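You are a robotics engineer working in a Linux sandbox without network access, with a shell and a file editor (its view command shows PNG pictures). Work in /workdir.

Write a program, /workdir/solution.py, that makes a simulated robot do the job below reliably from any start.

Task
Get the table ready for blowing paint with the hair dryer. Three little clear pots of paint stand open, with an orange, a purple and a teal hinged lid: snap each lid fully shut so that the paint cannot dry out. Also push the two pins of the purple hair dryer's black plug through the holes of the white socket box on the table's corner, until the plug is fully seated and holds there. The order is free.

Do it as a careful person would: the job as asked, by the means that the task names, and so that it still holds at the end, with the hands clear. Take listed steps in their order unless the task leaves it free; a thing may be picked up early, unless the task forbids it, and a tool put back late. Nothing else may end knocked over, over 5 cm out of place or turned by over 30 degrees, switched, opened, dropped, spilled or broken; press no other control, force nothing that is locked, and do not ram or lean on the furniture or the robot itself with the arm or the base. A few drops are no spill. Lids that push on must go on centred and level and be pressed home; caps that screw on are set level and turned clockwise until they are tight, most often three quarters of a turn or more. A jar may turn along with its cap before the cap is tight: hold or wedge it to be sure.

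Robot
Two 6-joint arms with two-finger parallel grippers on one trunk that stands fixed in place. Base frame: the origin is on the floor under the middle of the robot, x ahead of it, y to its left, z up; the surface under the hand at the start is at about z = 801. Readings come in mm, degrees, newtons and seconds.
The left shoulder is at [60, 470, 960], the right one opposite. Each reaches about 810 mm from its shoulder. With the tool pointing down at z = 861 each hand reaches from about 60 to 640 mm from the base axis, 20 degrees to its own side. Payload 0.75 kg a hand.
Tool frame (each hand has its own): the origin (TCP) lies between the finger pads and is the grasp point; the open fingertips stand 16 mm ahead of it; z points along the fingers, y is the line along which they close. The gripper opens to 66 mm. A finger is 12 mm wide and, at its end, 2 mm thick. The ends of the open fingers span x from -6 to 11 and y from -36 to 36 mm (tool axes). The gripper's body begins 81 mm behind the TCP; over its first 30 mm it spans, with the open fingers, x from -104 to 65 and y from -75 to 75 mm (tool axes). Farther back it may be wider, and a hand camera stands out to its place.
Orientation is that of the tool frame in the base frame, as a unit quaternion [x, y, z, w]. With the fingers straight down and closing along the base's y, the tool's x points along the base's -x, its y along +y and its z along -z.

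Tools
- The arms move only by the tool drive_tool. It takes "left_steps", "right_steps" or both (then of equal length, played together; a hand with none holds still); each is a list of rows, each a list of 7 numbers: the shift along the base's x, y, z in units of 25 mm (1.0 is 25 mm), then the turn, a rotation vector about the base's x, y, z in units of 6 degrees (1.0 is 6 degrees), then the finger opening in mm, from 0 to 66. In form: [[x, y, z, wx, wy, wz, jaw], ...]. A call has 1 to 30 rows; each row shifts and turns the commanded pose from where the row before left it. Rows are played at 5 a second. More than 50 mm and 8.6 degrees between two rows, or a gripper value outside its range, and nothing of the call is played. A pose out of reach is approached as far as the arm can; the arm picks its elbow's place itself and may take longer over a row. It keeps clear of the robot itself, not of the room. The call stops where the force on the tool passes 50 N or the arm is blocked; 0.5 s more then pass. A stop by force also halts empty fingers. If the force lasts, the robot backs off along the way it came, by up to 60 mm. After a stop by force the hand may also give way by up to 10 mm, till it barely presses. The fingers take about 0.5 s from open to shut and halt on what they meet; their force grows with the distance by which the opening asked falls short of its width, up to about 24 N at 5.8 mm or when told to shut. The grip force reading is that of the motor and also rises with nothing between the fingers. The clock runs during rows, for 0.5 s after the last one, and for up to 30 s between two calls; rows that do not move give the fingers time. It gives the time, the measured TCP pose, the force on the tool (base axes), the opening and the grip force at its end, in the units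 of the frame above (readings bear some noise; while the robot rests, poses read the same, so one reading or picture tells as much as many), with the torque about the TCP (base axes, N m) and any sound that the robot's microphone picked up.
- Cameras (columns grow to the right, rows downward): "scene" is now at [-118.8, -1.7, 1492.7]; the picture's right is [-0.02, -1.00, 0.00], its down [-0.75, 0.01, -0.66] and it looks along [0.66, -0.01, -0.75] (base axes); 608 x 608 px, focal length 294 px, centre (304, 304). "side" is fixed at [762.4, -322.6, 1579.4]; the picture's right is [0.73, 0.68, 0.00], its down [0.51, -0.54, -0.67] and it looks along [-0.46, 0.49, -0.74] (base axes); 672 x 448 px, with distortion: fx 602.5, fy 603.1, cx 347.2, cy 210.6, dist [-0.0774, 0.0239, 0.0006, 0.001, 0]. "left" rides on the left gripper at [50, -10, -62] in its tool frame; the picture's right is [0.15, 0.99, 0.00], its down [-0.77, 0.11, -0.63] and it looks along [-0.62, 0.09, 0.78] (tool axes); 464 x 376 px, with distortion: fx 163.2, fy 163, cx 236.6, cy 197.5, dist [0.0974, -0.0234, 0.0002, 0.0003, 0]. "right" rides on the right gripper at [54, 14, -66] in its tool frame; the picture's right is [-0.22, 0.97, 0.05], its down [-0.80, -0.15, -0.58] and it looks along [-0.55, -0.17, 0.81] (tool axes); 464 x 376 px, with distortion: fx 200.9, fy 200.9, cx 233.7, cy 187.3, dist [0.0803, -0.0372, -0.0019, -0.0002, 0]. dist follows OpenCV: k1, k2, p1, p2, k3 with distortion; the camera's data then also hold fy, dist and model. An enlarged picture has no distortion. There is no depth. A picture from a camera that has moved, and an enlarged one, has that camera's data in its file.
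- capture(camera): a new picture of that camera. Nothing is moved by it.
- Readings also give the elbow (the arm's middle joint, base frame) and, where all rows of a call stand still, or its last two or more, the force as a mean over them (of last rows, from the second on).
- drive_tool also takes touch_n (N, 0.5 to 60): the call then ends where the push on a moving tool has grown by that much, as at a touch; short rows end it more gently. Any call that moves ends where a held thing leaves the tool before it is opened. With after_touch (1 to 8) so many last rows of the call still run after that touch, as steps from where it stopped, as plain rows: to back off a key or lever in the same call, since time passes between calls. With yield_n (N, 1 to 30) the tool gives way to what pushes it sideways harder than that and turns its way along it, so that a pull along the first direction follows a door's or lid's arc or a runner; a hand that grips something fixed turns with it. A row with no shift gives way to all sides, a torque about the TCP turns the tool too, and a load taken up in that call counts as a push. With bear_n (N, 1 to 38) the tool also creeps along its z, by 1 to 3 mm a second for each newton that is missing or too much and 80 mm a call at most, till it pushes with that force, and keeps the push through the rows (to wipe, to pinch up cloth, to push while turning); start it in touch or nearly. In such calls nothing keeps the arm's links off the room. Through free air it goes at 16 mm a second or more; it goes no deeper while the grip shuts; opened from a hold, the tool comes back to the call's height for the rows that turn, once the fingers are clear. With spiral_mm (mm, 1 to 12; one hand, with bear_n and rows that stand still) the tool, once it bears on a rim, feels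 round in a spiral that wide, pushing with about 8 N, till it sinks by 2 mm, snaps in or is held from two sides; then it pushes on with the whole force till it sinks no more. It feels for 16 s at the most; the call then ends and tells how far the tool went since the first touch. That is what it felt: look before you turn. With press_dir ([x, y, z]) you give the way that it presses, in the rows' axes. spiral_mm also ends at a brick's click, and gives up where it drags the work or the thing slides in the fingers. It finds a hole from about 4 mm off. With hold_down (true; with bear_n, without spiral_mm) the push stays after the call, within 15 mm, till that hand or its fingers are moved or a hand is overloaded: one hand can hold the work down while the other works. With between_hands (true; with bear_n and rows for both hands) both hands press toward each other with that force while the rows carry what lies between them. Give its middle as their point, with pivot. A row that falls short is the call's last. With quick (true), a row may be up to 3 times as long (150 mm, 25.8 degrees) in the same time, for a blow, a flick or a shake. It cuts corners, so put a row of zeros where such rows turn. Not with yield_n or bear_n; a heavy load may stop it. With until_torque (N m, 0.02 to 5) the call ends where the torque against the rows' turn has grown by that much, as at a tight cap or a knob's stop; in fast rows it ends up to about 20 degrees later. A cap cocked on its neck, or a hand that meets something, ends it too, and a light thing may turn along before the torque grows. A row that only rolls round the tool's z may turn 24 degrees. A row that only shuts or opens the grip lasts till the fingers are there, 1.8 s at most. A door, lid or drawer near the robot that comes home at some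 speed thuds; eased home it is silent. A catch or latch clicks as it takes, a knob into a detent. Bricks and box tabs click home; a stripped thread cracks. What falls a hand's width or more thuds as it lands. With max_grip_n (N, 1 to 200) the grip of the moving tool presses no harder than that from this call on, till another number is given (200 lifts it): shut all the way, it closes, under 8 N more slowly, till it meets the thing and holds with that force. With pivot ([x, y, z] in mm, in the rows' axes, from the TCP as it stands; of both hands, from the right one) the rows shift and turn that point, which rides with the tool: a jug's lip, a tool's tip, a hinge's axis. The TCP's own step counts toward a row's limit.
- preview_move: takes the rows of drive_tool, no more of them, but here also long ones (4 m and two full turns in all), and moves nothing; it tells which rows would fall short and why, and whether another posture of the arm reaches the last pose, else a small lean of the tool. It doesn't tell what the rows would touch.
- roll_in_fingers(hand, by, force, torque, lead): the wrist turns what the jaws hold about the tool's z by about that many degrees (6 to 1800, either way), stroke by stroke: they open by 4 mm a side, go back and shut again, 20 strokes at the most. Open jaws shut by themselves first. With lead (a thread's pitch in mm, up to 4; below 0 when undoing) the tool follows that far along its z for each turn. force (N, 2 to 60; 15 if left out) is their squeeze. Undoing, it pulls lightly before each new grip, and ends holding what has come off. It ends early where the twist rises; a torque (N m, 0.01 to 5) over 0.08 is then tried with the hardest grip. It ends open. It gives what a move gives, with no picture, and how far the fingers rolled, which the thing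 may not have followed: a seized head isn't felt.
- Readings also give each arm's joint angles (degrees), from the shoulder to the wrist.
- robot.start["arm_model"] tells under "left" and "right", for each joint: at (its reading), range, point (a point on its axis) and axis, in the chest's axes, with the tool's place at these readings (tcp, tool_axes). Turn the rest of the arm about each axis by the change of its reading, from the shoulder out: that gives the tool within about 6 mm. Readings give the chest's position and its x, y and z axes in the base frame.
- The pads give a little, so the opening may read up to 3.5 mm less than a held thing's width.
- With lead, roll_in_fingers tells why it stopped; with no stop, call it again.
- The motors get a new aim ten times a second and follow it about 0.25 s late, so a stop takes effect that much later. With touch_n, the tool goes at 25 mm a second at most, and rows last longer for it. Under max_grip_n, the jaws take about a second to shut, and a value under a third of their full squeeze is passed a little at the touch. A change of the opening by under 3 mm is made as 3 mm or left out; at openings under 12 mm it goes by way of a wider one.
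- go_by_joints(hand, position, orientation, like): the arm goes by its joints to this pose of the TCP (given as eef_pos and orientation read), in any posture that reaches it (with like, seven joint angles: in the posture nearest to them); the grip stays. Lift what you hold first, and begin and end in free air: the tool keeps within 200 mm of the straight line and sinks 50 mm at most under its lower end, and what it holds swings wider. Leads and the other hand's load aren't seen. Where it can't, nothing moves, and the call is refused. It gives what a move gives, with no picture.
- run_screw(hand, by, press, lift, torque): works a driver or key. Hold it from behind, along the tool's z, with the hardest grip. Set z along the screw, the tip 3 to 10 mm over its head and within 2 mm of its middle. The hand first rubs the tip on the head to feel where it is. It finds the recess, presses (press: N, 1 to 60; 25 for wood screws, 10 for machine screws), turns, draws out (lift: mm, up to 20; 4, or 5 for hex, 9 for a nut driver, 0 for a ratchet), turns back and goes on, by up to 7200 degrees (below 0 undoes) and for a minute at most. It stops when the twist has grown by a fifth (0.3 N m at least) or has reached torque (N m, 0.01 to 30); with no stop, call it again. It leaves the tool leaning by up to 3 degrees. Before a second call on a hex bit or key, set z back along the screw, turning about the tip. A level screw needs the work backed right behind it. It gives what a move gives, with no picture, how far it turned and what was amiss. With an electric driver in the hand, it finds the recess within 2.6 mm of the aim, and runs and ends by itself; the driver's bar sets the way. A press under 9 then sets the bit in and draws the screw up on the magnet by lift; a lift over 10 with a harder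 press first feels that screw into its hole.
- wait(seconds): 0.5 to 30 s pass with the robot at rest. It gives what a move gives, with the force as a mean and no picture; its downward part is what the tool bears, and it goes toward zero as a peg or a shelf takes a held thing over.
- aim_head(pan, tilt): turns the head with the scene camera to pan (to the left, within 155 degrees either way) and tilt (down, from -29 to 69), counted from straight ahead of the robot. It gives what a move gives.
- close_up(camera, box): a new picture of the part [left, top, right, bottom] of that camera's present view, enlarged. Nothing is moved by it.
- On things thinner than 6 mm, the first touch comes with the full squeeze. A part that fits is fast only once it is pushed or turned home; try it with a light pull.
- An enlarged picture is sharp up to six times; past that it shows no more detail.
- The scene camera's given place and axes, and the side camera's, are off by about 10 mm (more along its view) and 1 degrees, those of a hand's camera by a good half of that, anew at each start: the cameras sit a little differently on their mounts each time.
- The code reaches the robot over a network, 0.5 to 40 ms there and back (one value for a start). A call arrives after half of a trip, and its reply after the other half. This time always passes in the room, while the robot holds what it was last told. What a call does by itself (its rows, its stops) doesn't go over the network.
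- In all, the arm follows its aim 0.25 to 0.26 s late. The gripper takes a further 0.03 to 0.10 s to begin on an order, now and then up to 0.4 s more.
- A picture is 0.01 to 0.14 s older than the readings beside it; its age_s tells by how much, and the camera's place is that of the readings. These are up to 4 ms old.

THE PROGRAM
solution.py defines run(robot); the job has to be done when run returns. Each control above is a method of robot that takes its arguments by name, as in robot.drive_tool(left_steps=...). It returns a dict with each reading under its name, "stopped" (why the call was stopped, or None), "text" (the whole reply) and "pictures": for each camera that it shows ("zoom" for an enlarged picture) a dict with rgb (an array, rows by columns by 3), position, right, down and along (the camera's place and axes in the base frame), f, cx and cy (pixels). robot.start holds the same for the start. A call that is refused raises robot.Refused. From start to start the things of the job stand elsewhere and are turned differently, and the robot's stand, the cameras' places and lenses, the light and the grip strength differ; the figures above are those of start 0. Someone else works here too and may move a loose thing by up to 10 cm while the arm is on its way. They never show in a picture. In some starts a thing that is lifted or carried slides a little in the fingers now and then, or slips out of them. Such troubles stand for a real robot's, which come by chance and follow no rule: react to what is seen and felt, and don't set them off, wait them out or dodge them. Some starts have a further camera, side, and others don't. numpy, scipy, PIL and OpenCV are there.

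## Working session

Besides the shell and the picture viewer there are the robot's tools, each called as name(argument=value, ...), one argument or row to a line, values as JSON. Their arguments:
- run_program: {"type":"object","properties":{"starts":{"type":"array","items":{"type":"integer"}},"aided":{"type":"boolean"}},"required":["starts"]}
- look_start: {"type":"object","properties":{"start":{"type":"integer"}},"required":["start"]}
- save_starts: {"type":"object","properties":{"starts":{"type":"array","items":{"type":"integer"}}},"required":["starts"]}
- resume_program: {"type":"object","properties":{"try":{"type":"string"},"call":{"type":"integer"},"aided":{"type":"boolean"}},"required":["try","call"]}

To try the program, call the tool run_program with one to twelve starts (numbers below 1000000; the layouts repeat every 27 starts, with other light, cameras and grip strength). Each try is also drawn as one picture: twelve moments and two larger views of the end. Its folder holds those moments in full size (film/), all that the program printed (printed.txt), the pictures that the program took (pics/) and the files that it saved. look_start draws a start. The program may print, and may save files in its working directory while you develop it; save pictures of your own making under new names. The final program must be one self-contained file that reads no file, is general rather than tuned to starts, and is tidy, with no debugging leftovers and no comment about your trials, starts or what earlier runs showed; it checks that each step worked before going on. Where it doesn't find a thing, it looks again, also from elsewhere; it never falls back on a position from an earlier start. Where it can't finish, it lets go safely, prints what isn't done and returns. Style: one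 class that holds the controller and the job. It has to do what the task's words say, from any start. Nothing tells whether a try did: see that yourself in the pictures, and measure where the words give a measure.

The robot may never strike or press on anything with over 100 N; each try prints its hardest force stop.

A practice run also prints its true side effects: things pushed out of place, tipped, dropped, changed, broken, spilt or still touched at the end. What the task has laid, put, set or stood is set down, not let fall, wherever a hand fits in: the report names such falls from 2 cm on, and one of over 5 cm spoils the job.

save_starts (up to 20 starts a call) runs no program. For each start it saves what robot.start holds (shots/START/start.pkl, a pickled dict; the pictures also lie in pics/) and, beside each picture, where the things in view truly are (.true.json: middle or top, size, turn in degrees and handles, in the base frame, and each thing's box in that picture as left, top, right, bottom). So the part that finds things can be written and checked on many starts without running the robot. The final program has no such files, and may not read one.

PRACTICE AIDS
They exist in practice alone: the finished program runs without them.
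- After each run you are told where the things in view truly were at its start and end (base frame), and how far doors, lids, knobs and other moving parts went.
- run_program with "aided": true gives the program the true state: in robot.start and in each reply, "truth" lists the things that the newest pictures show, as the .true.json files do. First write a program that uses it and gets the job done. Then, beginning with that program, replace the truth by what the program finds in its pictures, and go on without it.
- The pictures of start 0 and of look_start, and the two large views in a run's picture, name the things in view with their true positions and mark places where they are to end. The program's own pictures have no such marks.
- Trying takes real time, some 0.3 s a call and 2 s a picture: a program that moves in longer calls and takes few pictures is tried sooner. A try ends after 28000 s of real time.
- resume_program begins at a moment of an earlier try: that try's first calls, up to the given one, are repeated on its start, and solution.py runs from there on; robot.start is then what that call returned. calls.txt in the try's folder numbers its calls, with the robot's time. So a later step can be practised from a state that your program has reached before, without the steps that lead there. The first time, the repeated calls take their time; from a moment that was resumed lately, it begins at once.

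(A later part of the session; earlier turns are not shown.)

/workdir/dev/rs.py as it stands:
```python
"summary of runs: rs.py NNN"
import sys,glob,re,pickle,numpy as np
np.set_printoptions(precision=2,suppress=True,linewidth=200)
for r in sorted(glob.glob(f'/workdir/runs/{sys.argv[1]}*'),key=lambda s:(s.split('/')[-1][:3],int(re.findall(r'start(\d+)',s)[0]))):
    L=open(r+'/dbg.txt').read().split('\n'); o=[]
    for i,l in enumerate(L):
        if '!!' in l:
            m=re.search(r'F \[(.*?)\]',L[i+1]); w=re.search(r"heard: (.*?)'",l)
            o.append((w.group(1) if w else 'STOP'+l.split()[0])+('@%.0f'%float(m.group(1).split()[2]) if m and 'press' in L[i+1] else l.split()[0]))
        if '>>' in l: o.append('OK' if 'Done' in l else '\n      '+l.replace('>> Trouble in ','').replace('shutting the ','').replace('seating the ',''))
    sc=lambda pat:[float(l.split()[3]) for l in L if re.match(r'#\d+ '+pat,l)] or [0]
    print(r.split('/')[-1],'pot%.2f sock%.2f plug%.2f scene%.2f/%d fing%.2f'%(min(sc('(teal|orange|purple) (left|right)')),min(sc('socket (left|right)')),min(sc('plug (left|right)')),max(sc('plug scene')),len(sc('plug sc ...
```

run_program(
  starts=[1,2,3,4,5,6,7,8],
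  aided=true,
)

```text
start 1: the program ran to its end; ended at 363 s after 283 calls; force stops 5, the hardest at 50 N; side effects: none; picture: runs/012_start1/film.png
truly, at the start (base frame, mm): orange pot lid middle [461.0, 102.0, 869.0], turned to 100.0 degrees (shut 0.0, open 130.0); purple pot lid middle [620.0, 180.0, 870.0], turned to 90.0 degrees (shut 0.0, open 130.0); teal pot lid middle [439.0, 236.0, 870.0], turned to 89.9 degrees (shut 0.0, open 130.0); hair dryer plug middle [446.0, -298.0, 822.0], turned 130.0 degrees; table socket middle [372.0, -262.0, 834.0], turned 87.0 degrees; bottle cap middle [437.0, 358.0, 949.0], turned 75.0 degrees; timer dial middle [420.0, 66.0, 848.0], turned to 0.0 degrees (shut 0.0, open 355.0); kitchen timer middle [420.0, 66.0, 817.0], turned 92.0 degrees; red paint bottle middle [437.0, 358.0, 877.0], turned 75.0 degrees; bottle cap middle [425.0, 510.0, 949.0], turned 82.0 degrees; hair dryer middle [641.0, -46.0, 824.0], turned 95.0 degrees; teal-lidded pot middle [466.0, 228.0, 820.0], turned 74.0 degrees; orange-lidded pot middle [494.0, 102.0, 820.0], turned 90.0 degrees; yellow paint bottle middle [425.0, 510.0, 877.0], turned 82.0 degrees; hair dryer switch middle [663.0, -98.0, 849.0], slid to -0.0 (shut 0.0, open 16.0); hair dryer cord middle [612.0, -234.0, 805.0]
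truly, at the end (base frame, mm): orange pot lid middle [494.0, 103.0, 842.0], turned to -0.0 degrees (shut 0.0, open 130.0); purple pot lid middle [618.0, 179.0, 842.0], turned to -0.0 degrees (shut 0.0, open 130.0); teal pot lid middle [467.0, 228.0, 842.0], turned to -0.0 degrees (shut 0.0, open 130.0); hair dryer plug middle [372.0, -262.0, 848.0], turned 87.0 degrees; table socket middle [372.0, -262.0, 834.0], turned 87.0 degrees; bottle cap middle [425.0, 510.0, 949.0], turned 82.0 degrees; bottle cap middle [437.0, 358.0, 949.0], turned 75.0 degrees; bottle cap middle [475.0, 609.0, 949.0], turned 106.0 degrees; bottle cap middle [406.0, 660.0, 949.0], turned 66.0 degrees; yellow paint bottle middle [425.0, 510.0, 877.0], turned 82.0 degrees; red paint bottle middle [437.0, 358.0, 877.0], turned 75.0 degrees; blue paint bottle middle [475.0, 609.0, 877.0], turned 106.0 degrees; bottle cap middle [467.0, 731.0, 949.0], turned 83.0 degrees; green paint bottle middle [406.0, 660.0, 877.0], turned 66.0 degrees; black paint bottle middle [467.0, 731.0, 877.0], turned 83.0 degrees; bottle cap middle [415.0, 847.0, 949.0], turned 168.0 degrees
truly, parts that move: orange pot lid turns from 0 (shut) to 130 (open) degrees: 100 at the start, -0 to 100 on the way, -0 at the end; purple pot lid turns from 0 (shut) to 130 (open) degrees: 90 at the start, -0 to 90 on the way, -0 at the end; teal pot lid turns from 0 (shut) to 130 (open) degrees: 89.9 at the start, -0 to 89.9 on the way, -0 at the end; timer dial turns from 0 (shut) to 355 (open) degrees: 0 at the start, 0 to 0 on the way, 0 at the end; hair dryer switch slides from 0 (shut) to 16 (open) mm: -0 at the start, -0 to -0 on the way, -0 at the end
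NOT DONE: shutting the purple lid.

start 2: the program ran to its end; ended at 269 s after 195 calls; force stops 0; side effects: none; picture: runs/012_start2/film.png
truly, at the start (base frame, mm): orange pot lid middle [476.0, 16.0, 875.0], turned to 91.6 degrees (shut 0.0, open 130.0); purple pot lid middle [605.0, 241.0, 875.0], turned to 100.0 degrees (shut 0.0, open 130.0); teal pot lid middle [458.0, 169.0, 875.0], turned to 91.8 degrees (shut 0.0, open 130.0); hair dryer plug middle [388.0, -146.0, 827.0], turned -148.0 degrees; table socket middle [380.0, -230.0, 839.0], turned 87.0 degrees; timer dial middle [405.0, 44.0, 853.0], turned to 0.0 degrees (shut 0.0, open 355.0); kitchen timer middle [405.0, 44.0, 823.0], turned 156.0 degrees; orange-lidded pot middle [499.0, 34.0, 826.0], turned 127.0 degrees; hair dryer middle [647.0, -13.0, 829.0], turned 95.0 degrees; teal-lidded pot middle [472.0, 143.0, 826.0], turned 28.0 degrees; bottle cap middle [462.0, 456.0, 954.0], turned 126.0 degrees; hair dryer cord middle [603.0, -163.0, 811.0]; bottle cap middle [400.0, 509.0, 954.0], turned 122.0 degrees; hair dryer switch middle [670.0, -65.0, 854.0], slid to -0.0 (shut 0.0, open 16.0); red paint bottle middle [462.0, 456.0, 882.0], turned 126.0 degrees; yellow paint bottle middle [400.0, 509.0, 882.0], turned 122.0 degrees
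truly, at the end (base frame, mm): orange pot lid middle [501.0, 34.0, 847.0], turned to -0.0 degrees (shut 0.0, open 130.0); purple pot lid middle [605.0, 241.0, 875.0], turned to 100.0 degrees (shut 0.0, open 130.0); teal pot lid middle [472.0, 142.0, 847.0], turned to -0.0 degrees (shut 0.0, open 130.0); hair dryer plug middle [380.0, -230.0, 853.0], turned 87.0 degrees; table socket middle [380.0, -230.0, 839.0], turned 87.0 degrees; bottle cap middle [400.0, 509.0, 954.0], turned 122.0 degrees; bottle cap middle [462.0, 456.0, 954.0], turned 126.0 degrees; bottle cap middle [442.0, 607.0, 954.0], turned 62.0 degrees; bottle cap middle [437.0, 691.0, 954.0], turned 50.0 degrees; yellow paint bottle middle [400.0, 509.0, 882.0], turned 122.0 degrees; red paint bottle middle [462.0, 456.0, 882.0], turned 126.0 degrees; blue paint bottle middle [442.0, 607.0, 882.0], turned 62.0 degrees; green paint bottle middle [437.0, 691.0, 882.0], turned 50.0 degrees; bottle cap middle [510.0, 801.0, 954.0], turned 90.0 degrees; black paint bottle middle [510.0, 801.0, 882.0], turned 90.0 degrees; bottle cap middle [485.0, 884.0, 954.0], turned 135.0 degrees
truly, parts that move: orange pot lid turns from 0 (shut) to 130 (open) degrees: 91.6 at the start, -0 to 91.6 on the way, -0 at the end; purple pot lid turns from 0 (shut) to 130 (open) degrees: 100 at the start, 100 to 100 on the way, 100 at the end; teal pot lid turns from 0 (shut) to 130 (open) degrees: 91.8 at the start, -0 to 91.8 on the way, -0 at the end; timer dial turns from 0 (shut) to 355 (open) degrees: 0 at the start, 0 to 0 on the way, 0 at the end; hair dryer switch slides from 0 (shut) to 16 (open) mm: -0 at the start, -0 to -0 on the way, -0 at the end
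NOT DONE: shutting the purple lid.

start 3: the program ran to its end; ended at 346 s after 255 calls; force stops 0; side effects: none; picture: runs/012_start3/film.png
truly, at the start (base frame, mm): orange pot lid middle [412.0, 159.0, 868.0], turned to 103.9 degrees (shut 0.0, open 130.0); purple pot lid middle [553.0, 302.0, 868.0], turned to 96.1 degrees (shut 0.0, open 130.0); teal pot lid middle [421.0, 247.0, 868.0], turned to 100.0 degrees (shut 0.0, open 130.0); hair dryer plug middle [564.0, -90.0, 820.0], turned -84.0 degrees; table socket middle [394.0, -156.0, 833.0], turned 96.0 degrees; bottle cap middle [308.0, 499.0, 947.0], turned 144.0 degrees; timer dial middle [400.0, 105.0, 847.0], turned to 0.0 degrees (shut 0.0, open 355.0); kitchen timer middle [400.0, 105.0, 816.0], turned 120.0 degrees; red paint bottle middle [308.0, 499.0, 875.0], turned 144.0 degrees; orange-lidded pot middle [433.0, 187.0, 819.0], turned 143.0 degrees; teal-lidded pot middle [450.0, 263.0, 819.0], turned 118.0 degrees; bottle cap middle [309.0, 634.0, 947.0], turned 111.0 degrees; purple-lidded pot middle [570.0, 329.0, 819.0], turned 148.0 degrees; hair dryer middle [623.0, 102.0, 823.0], turned 104.0 degrees; yellow paint bottle middle [309.0, 634.0, 875.0], turned 111.0 degrees; bottle cap middle [390.0, 724.0, 947.0], turned 105.0 degrees
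truly, at the end (base frame, mm): orange pot lid middle [434.0, 188.0, 841.0], turned to -0.0 degrees (shut 0.0, open 130.0); purple pot lid middle [570.0, 330.0, 841.0], turned to -0.0 degrees (shut 0.0, open 130.0); teal pot lid middle [451.0, 263.0, 841.0], turned to -0.0 degrees (shut 0.0, open 130.0); hair dryer plug middle [564.0, -90.0, 820.0], turned -84.0 degrees; table socket middle [394.0, -156.0, 833.0], turned 96.0 degrees; bottle cap middle [308.0, 499.0, 947.0], turned 144.0 degrees; bottle cap middle [309.0, 634.0, 947.0], turned 111.0 degrees; bottle cap middle [390.0, 724.0, 947.0], turned 105.0 degrees; red paint bottle middle [308.0, 499.0, 875.0], turned 144.0 degrees; bottle cap middle [297.0, 731.0, 947.0], turned 108.0 degrees; yellow paint bottle middle [309.0, 634.0, 875.0], turned 111.0 degrees; blue paint bottle middle [390.0, 724.0, 875.0], turned 105.0 degrees; green paint bottle middle [297.0, 731.0, 875.0], turned 108.0 degrees; bottle cap middle [277.0, 827.0, 947.0], turned 137.0 degrees; purple-lidded pot middle [569.0, 328.0, 819.0], turned 148.0 degrees; teal-lidded pot middle [449.0, 263.0, 819.0], turned 118.0 degrees
truly, parts that move: orange pot lid turns from 0 (shut) to 130 (open) degrees: 103.9 at the start, -0 to 103.9 on the way, -0 at the end; purple pot lid turns from 0 (shut) to 130 (open) degrees: 96.1 at the start, -0 to 96.1 on the way, -0 at the end; teal pot lid turns from 0 (shut) to 130 (open) degrees: 100 at the start, -0 to 100 on the way, -0 at the end; timer dial turns from 0 (shut) to 355 (open) degrees: 0 at the start, 0 to 0 on the way, 0 at the end; hair dryer switch slides from 0 (shut) to 16 (open) mm: -0 at the start, -0 to -0 on the way, -0 at the end
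NOT DONE: seating the plug.

start 4: the program ran to its end; ended at 211 s after 159 calls; force stops 0; side effects: none; picture: runs/012_start4/film.png
truly, at the start (base frame, mm): orange pot lid middle [415.0, 149.0, 864.0], turned to 93.9 degrees (shut 0.0, open 130.0); purple pot lid middle [479.0, 191.0, 863.0], turned to 103.5 degrees (shut 0.0, open 130.0); teal pot lid middle [323.0, 307.0, 864.0], turned to 100.0 degrees (shut 0.0, open 130.0); hair dryer plug middle [540.0, -211.0, 816.0], turned -76.0 degrees; table socket middle [385.0, -192.0, 829.0], turned 97.0 degrees; timer dial middle [360.0, 76.0, 843.0], turned to 0.0 degrees (shut 0.0, open 355.0); kitchen timer middle [360.0, 76.0, 812.0], turned 141.0 degrees; pouring medium pump middle [541.0, 413.0, 994.0], slid to -0.0 (shut 0.0, open 18.0); bottle cap middle [293.0, 489.0, 943.0], turned 97.0 degrees; orange-lidded pot middle [436.0, 127.0, 815.0], turned 43.0 degrees; teal-lidded pot middle [346.0, 284.0, 815.0], turned 44.0 degrees; purple-lidded pot middle [494.0, 222.0, 815.0], turned 154.0 degrees; red paint bottle middle [293.0, 489.0, 871.0], turned 97.0 degrees; hair dryer middle [613.0, 67.0, 818.0], turned 105.0 degrees; bottle cap middle [295.0, 579.0, 943.0], turned 105.0 degrees; pouring medium bottle middle [553.0, 429.0, 882.0], turned -36.0 degrees
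truly, at the end (base frame, mm): orange pot lid middle [436.0, 127.0, 837.0], turned to -0.0 degrees (shut 0.0, open 130.0); purple pot lid middle [495.0, 224.0, 837.0], turned to -0.0 degrees (shut 0.0, open 130.0); teal pot lid middle [347.0, 283.0, 837.0], turned to -0.0 degrees (shut 0.0, open 130.0); hair dryer plug middle [385.0, -192.0, 842.0], turned 97.0 degrees; table socket middle [385.0, -192.0, 829.0], turned 97.0 degrees; bottle cap middle [293.0, 489.0, 943.0], turned 97.0 degrees; pouring medium pump middle [541.0, 413.0, 994.0], slid to -0.0 (shut 0.0, open 18.0); bottle cap middle [295.0, 579.0, 943.0], turned 105.0 degrees; bottle cap middle [377.0, 655.0, 943.0], turned 127.0 degrees; red paint bottle middle [293.0, 489.0, 871.0], turned 97.0 degrees; yellow paint bottle middle [295.0, 579.0, 871.0], turned 105.0 degrees; blue paint bottle middle [377.0, 655.0, 871.0], turned 127.0 degrees; pouring medium bottle middle [553.0, 429.0, 882.0], turned -36.0 degrees; bottle cap middle [314.0, 769.0, 943.0], turned 96.0 degrees; green paint bottle middle [314.0, 769.0, 871.0], turned 96.0 degrees; teal-lidded pot middle [346.0, 284.0, 815.0], turned 44.0 degrees
truly, parts that move: orange pot lid turns from 0 (shut) to 130 (open) degrees: 93.9 at the start, -0 to 93.9 on the way, -0 at the end; purple pot lid turns from 0 (shut) to 130 (open) degrees: 103.5 at the start, -0 to 103.5 on the way, -0 at the end; teal pot lid turns from 0 (shut) to 130 (open) degrees: 100 at the start, -0 to 100 on the way, -0 at the end; timer dial turns from 0 (shut) to 355 (open) degrees: 0 at the start, 0 to 0 on the way, 0 at the end; pouring medium pump slides from 0 (shut) to 18 (open) mm: -0 at the start, -0 to -0 on the way, -0 at the end; hair dryer switch slides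 from 0 (shut) to 16 (open) mm: -0 at the start, -0 to -0 on the way, -0 at the end

start 5: the program ran to its end; ended at 191 s after 143 calls; force stops 0; side effects: none; picture: runs/012_start5/film.png
truly, at the start (base frame, mm): orange pot lid middle [445.0, 124.0, 865.0], turned to 89.9 degrees (shut 0.0, open 130.0); purple pot lid middle [574.0, 165.0, 863.0], turned to 107.4 degrees (shut 0.0, open 130.0); teal pot lid middle [397.0, 228.0, 865.0], turned to 96.4 degrees (shut 0.0, open 130.0); hair dryer plug middle [484.0, -182.0, 817.0], turned -135.0 degrees; table socket middle [380.0, -270.0, 829.0], turned 91.0 degrees; timer dial middle [381.0, 82.0, 843.0], turned to 0.0 degrees (shut 0.0, open 355.0); bottle cap middle [375.0, 380.0, 944.0], turned 128.0 degrees; kitchen timer middle [381.0, 82.0, 812.0], turned 149.0 degrees; hair dryer middle [632.0, -34.0, 819.0], turned 99.0 degrees; orange-lidded pot middle [473.0, 121.0, 815.0], turned 84.0 degrees; red paint bottle middle [375.0, 380.0, 872.0], turned 128.0 degrees; teal-lidded pot middle [413.0, 201.0, 815.0], turned 32.0 degrees; hair dryer cord middle [587.0, -159.0, 800.0]; hair dryer switch middle [658.0, -85.0, 844.0], slid to -0.0 (shut 0.0, open 16.0); bottle cap middle [356.0, 517.0, 944.0], turned 130.0 degrees; bottle cap middle [436.0, 545.0, 944.0], turned 106.0 degrees
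truly, at the end (base frame, mm): orange pot lid middle [473.0, 123.0, 837.0], turned to -0.0 degrees (shut 0.0, open 130.0); purple pot lid middle [610.0, 169.0, 837.0], turned to -0.0 degrees (shut 0.0, open 130.0); teal pot lid middle [413.0, 200.0, 837.0], turned to -0.0 degrees (shut 0.0, open 130.0); hair dryer plug middle [380.0, -270.0, 843.0], turned 91.0 degrees; table socket middle [380.0, -270.0, 829.0], turned 91.0 degrees; bottle cap middle [356.0, 517.0, 944.0], turned 130.0 degrees; bottle cap middle [436.0, 545.0, 944.0], turned 106.0 degrees; bottle cap middle [375.0, 380.0, 944.0], turned 128.0 degrees; bottle cap middle [343.0, 699.0, 944.0], turned 27.0 degrees; yellow paint bottle middle [356.0, 517.0, 872.0], turned 130.0 degrees; blue paint bottle middle [436.0, 545.0, 872.0], turned 106.0 degrees; bottle cap middle [427.0, 741.0, 944.0], turned 62.0 degrees; red paint bottle middle [375.0, 380.0, 872.0], turned 128.0 degrees; green paint bottle middle [343.0, 699.0, 872.0], turned 27.0 degrees; black paint bottle middle [427.0, 741.0, 872.0], turned 62.0 degrees; bottle cap middle [448.0, 833.0, 944.0], turned 121.0 degrees
truly, parts that move: orange pot lid turns from 0 (shut) to 130 (open) degrees: 89.9 at the start, -0 to 89.9 on the way, -0 at the end; purple pot lid turns from 0 (shut) to 130 (open) degrees: 107.4 at the start, -0 to 107.4 on the way, -0 at the end; teal pot lid turns from 0 (shut) to 130 (open) degrees: 96.4 at the start, -0 to 96.4 on the way, -0 at the end; timer dial turns from 0 (shut) to 355 (open) degrees: 0 at the start, 0 to 0 on the way, 0 at the end; hair dryer switch slides from 0 (shut) to 16 (open) mm: -0 at the start, -0 to -0 on the way, -0 at the end

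start 6: the program ran to its end; ended at 308 s after 244 calls; force stops 0; side effects: none; picture: runs/012_start6/film.png
truly, at the start (base frame, mm): orange pot lid middle [411.0, 127.0, 873.0], turned to 100.0 degrees (shut 0.0, open 130.0); purple pot lid middle [493.0, 235.0, 874.0], turned to 94.2 degrees (shut 0.0, open 130.0); teal pot lid middle [348.0, 297.0, 873.0], turned to 100.0 degrees (shut 0.0, open 130.0); hair dryer plug middle [425.0, -89.0, 826.0], turned -49.0 degrees; table socket middle [353.0, -169.0, 838.0], turned 93.0 degrees; bottle cap middle [341.0, 437.0, 953.0], turned 128.0 degrees; timer dial middle [356.0, 165.0, 852.0], turned to 0.0 degrees (shut 0.0, open 355.0); kitchen timer middle [356.0, 165.0, 822.0], turned 68.0 degrees; orange-lidded pot middle [444.0, 129.0, 824.0], turned 93.0 degrees; teal-lidded pot middle [373.0, 274.0, 824.0], turned 48.0 degrees; red paint bottle middle [341.0, 437.0, 881.0], turned 128.0 degrees; hair dryer middle [598.0, 73.0, 828.0], turned 101.0 degrees; purple-lidded pot middle [522.0, 240.0, 824.0], turned 100.0 degrees; bottle cap middle [335.0, 574.0, 953.0], turned 85.0 degrees; hair dryer cord middle [557.0, -111.0, 809.0]; hair dryer switch middle [626.0, 24.0, 853.0], slid to -0.0 (shut 0.0, open 16.0)
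truly, at the end (base frame, mm): orange pot lid middle [445.0, 129.0, 846.0], turned to -0.0 degrees (shut 0.0, open 130.0); purple pot lid middle [522.0, 241.0, 846.0], turned to -0.0 degrees (shut 0.0, open 130.0); teal pot lid middle [373.0, 275.0, 846.0], turned to -0.0 degrees (shut 0.0, open 130.0); hair dryer plug middle [425.0, -89.0, 826.0], turned -49.0 degrees; table socket middle [353.0, -169.0, 838.0], turned 93.0 degrees; bottle cap middle [335.0, 574.0, 953.0], turned 85.0 degrees; bottle cap middle [341.0, 437.0, 953.0], turned 128.0 degrees; bottle cap middle [342.0, 661.0, 953.0], turned 77.0 degrees; yellow paint bottle middle [335.0, 574.0, 881.0], turned 85.0 degrees; red paint bottle middle [341.0, 437.0, 881.0], turned 128.0 degrees; blue paint bottle middle [342.0, 661.0, 881.0], turned 77.0 degrees; bottle cap middle [327.0, 763.0, 953.0], turned 104.0 degrees; green paint bottle middle [327.0, 763.0, 881.0], turned 104.0 degrees; teal-lidded pot middle [372.0, 276.0, 824.0], turned 48.0 degrees; bottle cap middle [378.0, 869.0, 953.0], turned 107.0 degrees; wet canvas middle [679.0, 581.0, 822.0], turned 101.0 degrees
truly, parts that move: orange pot lid turns from 0 (shut) to 130 (open) degrees: 100 at the start, -0 to 100 on the way, -0 at the end; purple pot lid turns from 0 (shut) to 130 (open) degrees: 94.2 at the start, -0 to 94.2 on the way, -0 at the end; teal pot lid turns from 0 (shut) to 130 (open) degrees: 100 at the start, -0 to 100 on the way, -0 at the end; timer dial turns from 0 (shut) to 355 (open) degrees: 0 at the start, 0 to 0 on the way, 0 at the end; hair dryer switch slides from 0 (shut) to 16 (open) mm: -0 at the start, -0 to -0 on the way, -0 at the end
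NOT DONE: seating the plug.

start 7: the program ran to its end; ended at 486 s after 375 calls; force stops 7, the hardest at 52 N; side effects: none; picture: runs/012_start7/film.png
truly, at the start (base frame, mm): orange pot lid middle [477.0, 133.0, 877.0], turned to 100.0 degrees (shut 0.0, open 130.0); purple pot lid middle [578.0, 163.0, 876.0], turned to 108.6 degrees (shut 0.0, open 130.0); teal pot lid middle [450.0, 192.0, 877.0], turned to 100.0 degrees (shut 0.0, open 130.0); hair dryer plug middle [455.0, -187.0, 829.0], turned -123.0 degrees; table socket middle [350.0, -244.0, 842.0], turned 89.0 degrees; timer dial middle [357.0, 24.0, 856.0], turned to 0.0 degrees (shut 0.0, open 355.0); bottle cap middle [422.0, 398.0, 956.0], turned 139.0 degrees; kitchen timer middle [357.0, 24.0, 825.0], turned 58.0 degrees; teal-lidded pot middle [479.0, 208.0, 828.0], turned 120.0 degrees; red paint bottle middle [422.0, 398.0, 884.0], turned 139.0 degrees; hair dryer middle [609.0, -17.0, 831.0], turned 97.0 degrees; orange-lidded pot middle [500.0, 110.0, 828.0], turned 46.0 degrees; hair dryer cord middle [544.0, -178.0, 812.0]; hair dryer switch middle [633.0, -68.0, 856.0], slid to -0.0 (shut 0.0, open 16.0); purple-lidded pot middle [612.0, 176.0, 828.0], turned 112.0 degrees; bottle cap middle [355.0, 552.0, 956.0], turned 128.0 degrees
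truly, at the end (base frame, mm): orange pot lid middle [487.0, 118.0, 850.0], turned to -0.0 degrees (shut 0.0, open 130.0); purple pot lid middle [595.0, 180.0, 850.0], turned to -0.0 degrees (shut 0.0, open 130.0); teal pot lid middle [481.0, 209.0, 850.0], turned to -0.0 degrees (shut 0.0, open 130.0); hair dryer plug middle [350.0, -244.0, 855.0], turned 89.0 degrees; table socket middle [350.0, -244.0, 842.0], turned 89.0 degrees; bottle cap middle [355.0, 552.0, 956.0], turned 128.0 degrees; bottle cap middle [422.0, 398.0, 956.0], turned 139.0 degrees; bottle cap middle [427.0, 598.0, 956.0], turned 97.0 degrees; bottle cap middle [349.0, 640.0, 956.0], turned 67.0 degrees; yellow paint bottle middle [355.0, 552.0, 884.0], turned 128.0 degrees; red paint bottle middle [422.0, 398.0, 884.0], turned 139.0 degrees; blue paint bottle middle [427.0, 598.0, 884.0], turned 97.0 degrees; green paint bottle middle [349.0, 640.0, 884.0], turned 67.0 degrees; bottle cap middle [428.0, 773.0, 956.0], turned 97.0 degrees; black paint bottle middle [428.0, 773.0, 884.0], turned 97.0 degrees; teal-lidded pot middle [479.0, 208.0, 828.0], turned 120.0 degrees
truly, parts that move: orange pot lid turns from 0 (shut) to 130 (open) degrees: 100 at the start, -0 to 100 on the way, -0 at the end; purple pot lid turns from 0 (shut) to 130 (open) degrees: 108.6 at the start, -0 to 108.6 on the way, -0 at the end; teal pot lid turns from 0 (shut) to 130 (open) degrees: 100 at the start, -0 to 100 on the way, -0 at the end; timer dial turns from 0 (shut) to 355 (open) degrees: 0 at the start, 0 to 0 on the way, 0 at the end; hair dryer switch slides from 0 (shut) to 16 (open) mm: -0 at the start, -0 to -0 on the way, -0 at the end
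NOT DONE: shutting the purple lid.
NOT DONE: seating the plug.

start 8: the program ran to its end; ended at 399 s after 319 calls; force stops 0; side effects: none; picture: runs/012_start8/film.png
truly, at the start (base frame, mm): orange pot lid middle [424.0, 85.0, 859.0], turned to 104.7 degrees (shut 0.0, open 130.0); purple pot lid middle [620.0, 146.0, 860.0], turned to 93.0 degrees (shut 0.0, open 130.0); teal pot lid middle [419.0, 170.0, 858.0], turned to 108.7 degrees (shut 0.0, open 130.0); hair dryer plug middle [457.0, -142.0, 812.0], turned 135.0 degrees; table socket middle [387.0, -284.0, 825.0], turned 88.0 degrees; bottle cap middle [419.0, 337.0, 939.0], turned 30.0 degrees; bottle cap middle [414.0, 420.0, 939.0], turned 128.0 degrees; red paint bottle middle [419.0, 337.0, 867.0], turned 30.0 degrees; timer dial middle [416.0, 0.0, 838.0], turned to 0.0 degrees (shut 0.0, open 355.0); kitchen timer middle [416.0, 0.0, 808.0], turned 75.0 degrees; teal-lidded pot middle [454.0, 181.0, 811.0], turned 108.0 degrees; yellow paint bottle middle [414.0, 420.0, 867.0], turned 128.0 degrees; pouring medium pump middle [597.0, 393.0, 990.0], slid to -0.0 (shut 0.0, open 18.0); orange-lidded pot middle [459.0, 78.0, 811.0], turned 79.0 degrees; hair dryer middle [651.0, -62.0, 814.0], turned 96.0 degrees; bottle cap middle [490.0, 519.0, 939.0], turned 80.0 degrees
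truly, at the end (base frame, mm): orange pot lid middle [460.0, 78.0, 833.0], turned to -0.0 degrees (shut 0.0, open 130.0); purple pot lid middle [641.0, 167.0, 833.0], turned to -0.0 degrees (shut 0.0, open 130.0); teal pot lid middle [463.0, 192.0, 859.0], turned to 102.2 degrees (shut 0.0, open 130.0); hair dryer plug middle [387.0, -284.0, 838.0], turned 88.0 degrees; table socket middle [387.0, -284.0, 825.0], turned 88.0 degrees; bottle cap middle [490.0, 519.0, 939.0], turned 80.0 degrees; bottle cap middle [414.0, 420.0, 939.0], turned 128.0 degrees; bottle cap middle [414.0, 673.0, 939.0], turned 39.0 degrees; bottle cap middle [419.0, 337.0, 939.0], turned 30.0 degrees; pouring medium pump middle [609.0, 397.0, 990.0], slid to -0.0 (shut 0.0, open 18.0); bottle cap middle [489.0, 707.0, 939.0], turned 138.0 degrees; blue paint bottle middle [490.0, 519.0, 867.0], turned 80.0 degrees; yellow paint bottle middle [414.0, 420.0, 867.0], turned 128.0 degrees; green paint bottle middle [414.0, 673.0, 867.0], turned 39.0 degrees; red paint bottle middle [419.0, 337.0, 867.0], turned 30.0 degrees; black paint bottle middle [489.0, 707.0, 867.0], turned 138.0 degrees
truly, parts that move: orange pot lid turns from 0 (shut) to 130 (open) degrees: 104.7 at the start, -0 to 104.7 on the way, -0 at the end; purple pot lid turns from 0 (shut) to 130 (open) degrees: 93 at the start, -0 to 93 on the way, -0 at the end; teal pot lid turns from 0 (shut) to 130 (open) degrees: 108.7 at the start, 80.6 to 108.7 on the way, 102.2 at the end; timer dial turns from 0 (shut) to 355 (open) degrees: 0 at the start, 0 to 0 on the way, 0 at the end; pouring medium pump slides from 0 (shut) to 18 (open) mm: -0 at the start, -0 to -0 on the way, -0 at the end; hair dryer switch slides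 from 0 (shut) to 16 (open) mm: -0 at the start, -0 to -0 on the way, -0 at the end
NOT DONE: shutting the teal lid.
```

```bash
cd /workdir; python dev/rs.py 012
```

```text
012_start1 pot0.60 sock0.66 plug0.73 scene0.57/12 fing0.66 ins [9.9, 16.9, 17.9, 20.8, 20.9] click@35 OK click@40 OK STOP#92#92 
      #92 purple lid: the left arm was stopped. click#117 
      #117 purple lid: the left arm was stopped. STOP#142#142 
      #142 purple lid: the left arm was stopped. STOP#167#167 
      #167 purple lid: the left arm was stopped. 
      #178 purple lid: the left hand did not get to its aim. STOP#214#214 
      #214 purple lid: the left arm was stopped. 
      #220 >> NOT DONE: purple lid. snap#266 OK
012_start2 pot0.18 sock0.70 plug0.71 scene0.69/4 fing0.68 ins [9.7, 16.7, 18.7, 21.6, 22.4] click@17 OK click@18 OK 
      #68 purple lid: the pot is not seen where it was. 
      #76 purple lid: the pot is not seen where it was. 
      #85 purple lid: the pot is not seen where it was. 
      #93 purple lid: the pot is not seen where it was. 
      #101 purple lid: the pot is not seen where it was. 
      #111 purple lid: the pot is not seen where it was. 
      #116 >> NOT DONE: purple lid. STOP#134#134 
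      #134 plug: the right arm was stopped. snap#180 OK
012_start3 pot0.75 sock0.73 plug0.39 scene0.58/72 fing0.65 ins [] click@34 OK click@35 OK click@39 OK 
      #107 plug: the plug is not seen where it was. 
      #134 plug: the plug is not seen where it was. 
      #166 plug: the plug is not seen where it was. 
      #195 plug: the plug is not seen where it was. 
      #222 plug: the plug is not seen where it was. 
      #249 plug: the plug is not seen where it was. 
      #255 >> NOT DONE: plug.
012_start4 pot0.65 sock0.64 plug0.76 scene0.73/3 fing0.64 ins [10.4, 17.7, 20.5, 23.1, 23.1] click@37 OK click@18 OK click@31 OK snap#142 OK
012_start5 pot0.64 sock0.71 plug0.74 scene0.60/1 fing0.56 ins [8.3, 13.9, 14.8, 15.8, 15.7] click@18 OK click@30 OK click@31 OK snap@32 OK
012_start6 pot0.61 sock0.63 plug0.43 scene0.59/72 fing0.64 ins [] click@22 OK click@40 OK click@28 OK 
      #110 plug: the plug is not seen where it was. 
      #134 plug: the plug is not seen where it was. 
      #158 plug: the plug is not seen where it was. 
      #184 plug: the plug is not seen where it was. 
      #212 plug: the plug is not seen where it was. 
      #239 plug: the plug is not seen where it was. 
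      #244 >> NOT DONE: plug.
012_start7 pot0.72 sock0.31 plug0.45 scene0.85/7 fing0.65 ins [9.6, 16.6, 17.9, 19.4, 19.2] click@32 OK click@29 OK STOP#110#110 
      #110 purple lid: the left arm was stopped. STOP#137#137 
      #137 purple lid: the left arm was stopped. STOP#159#159 
      #159 purple lid: the left arm was stopped. STOP#182#182 
      #182 purple lid: the left arm was stopped. click#222 
      #222 purple lid: the left arm was stopped. STOP#262#262 
      #262 purple lid: the left arm was stopped. 
      #268 >> NOT DONE: purple lid. 
      #276 plug: the plug is not seen where it was. snap@20 STOP#333#333 
      #333 plug: the right arm was stopped. 
      #343 plug: the socket is not seen where it was. 
      #352 plug: the socket is not seen where it was. 
      #361 plug: the socket is not seen where it was. 
      #370 plug: the socket is not seen where it was. 
      #375 >> NOT DONE: plug.
012_start8 pot0.13 sock0.64 plug0.69 scene0.61/1 fing0.64 ins [8.9, 16.1, 17.0, 21.3, 21.4] 
      #25 teal lid: the pot is not seen where it was. 
      #35 teal lid: the pot is not seen where it was. 
      #80 teal lid: the lid did not snap shut. 
      #129 teal lid: the lid did not snap shut. 
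      #140 teal lid: the pot is not seen where it was. 
      #184 teal lid: the lid did not snap shut. 
      #192 >> NOT DONE: teal lid. 
      #194 orange lid: the pot is not seen where it was. click@21 OK click@20 OK snap#300 OK
```

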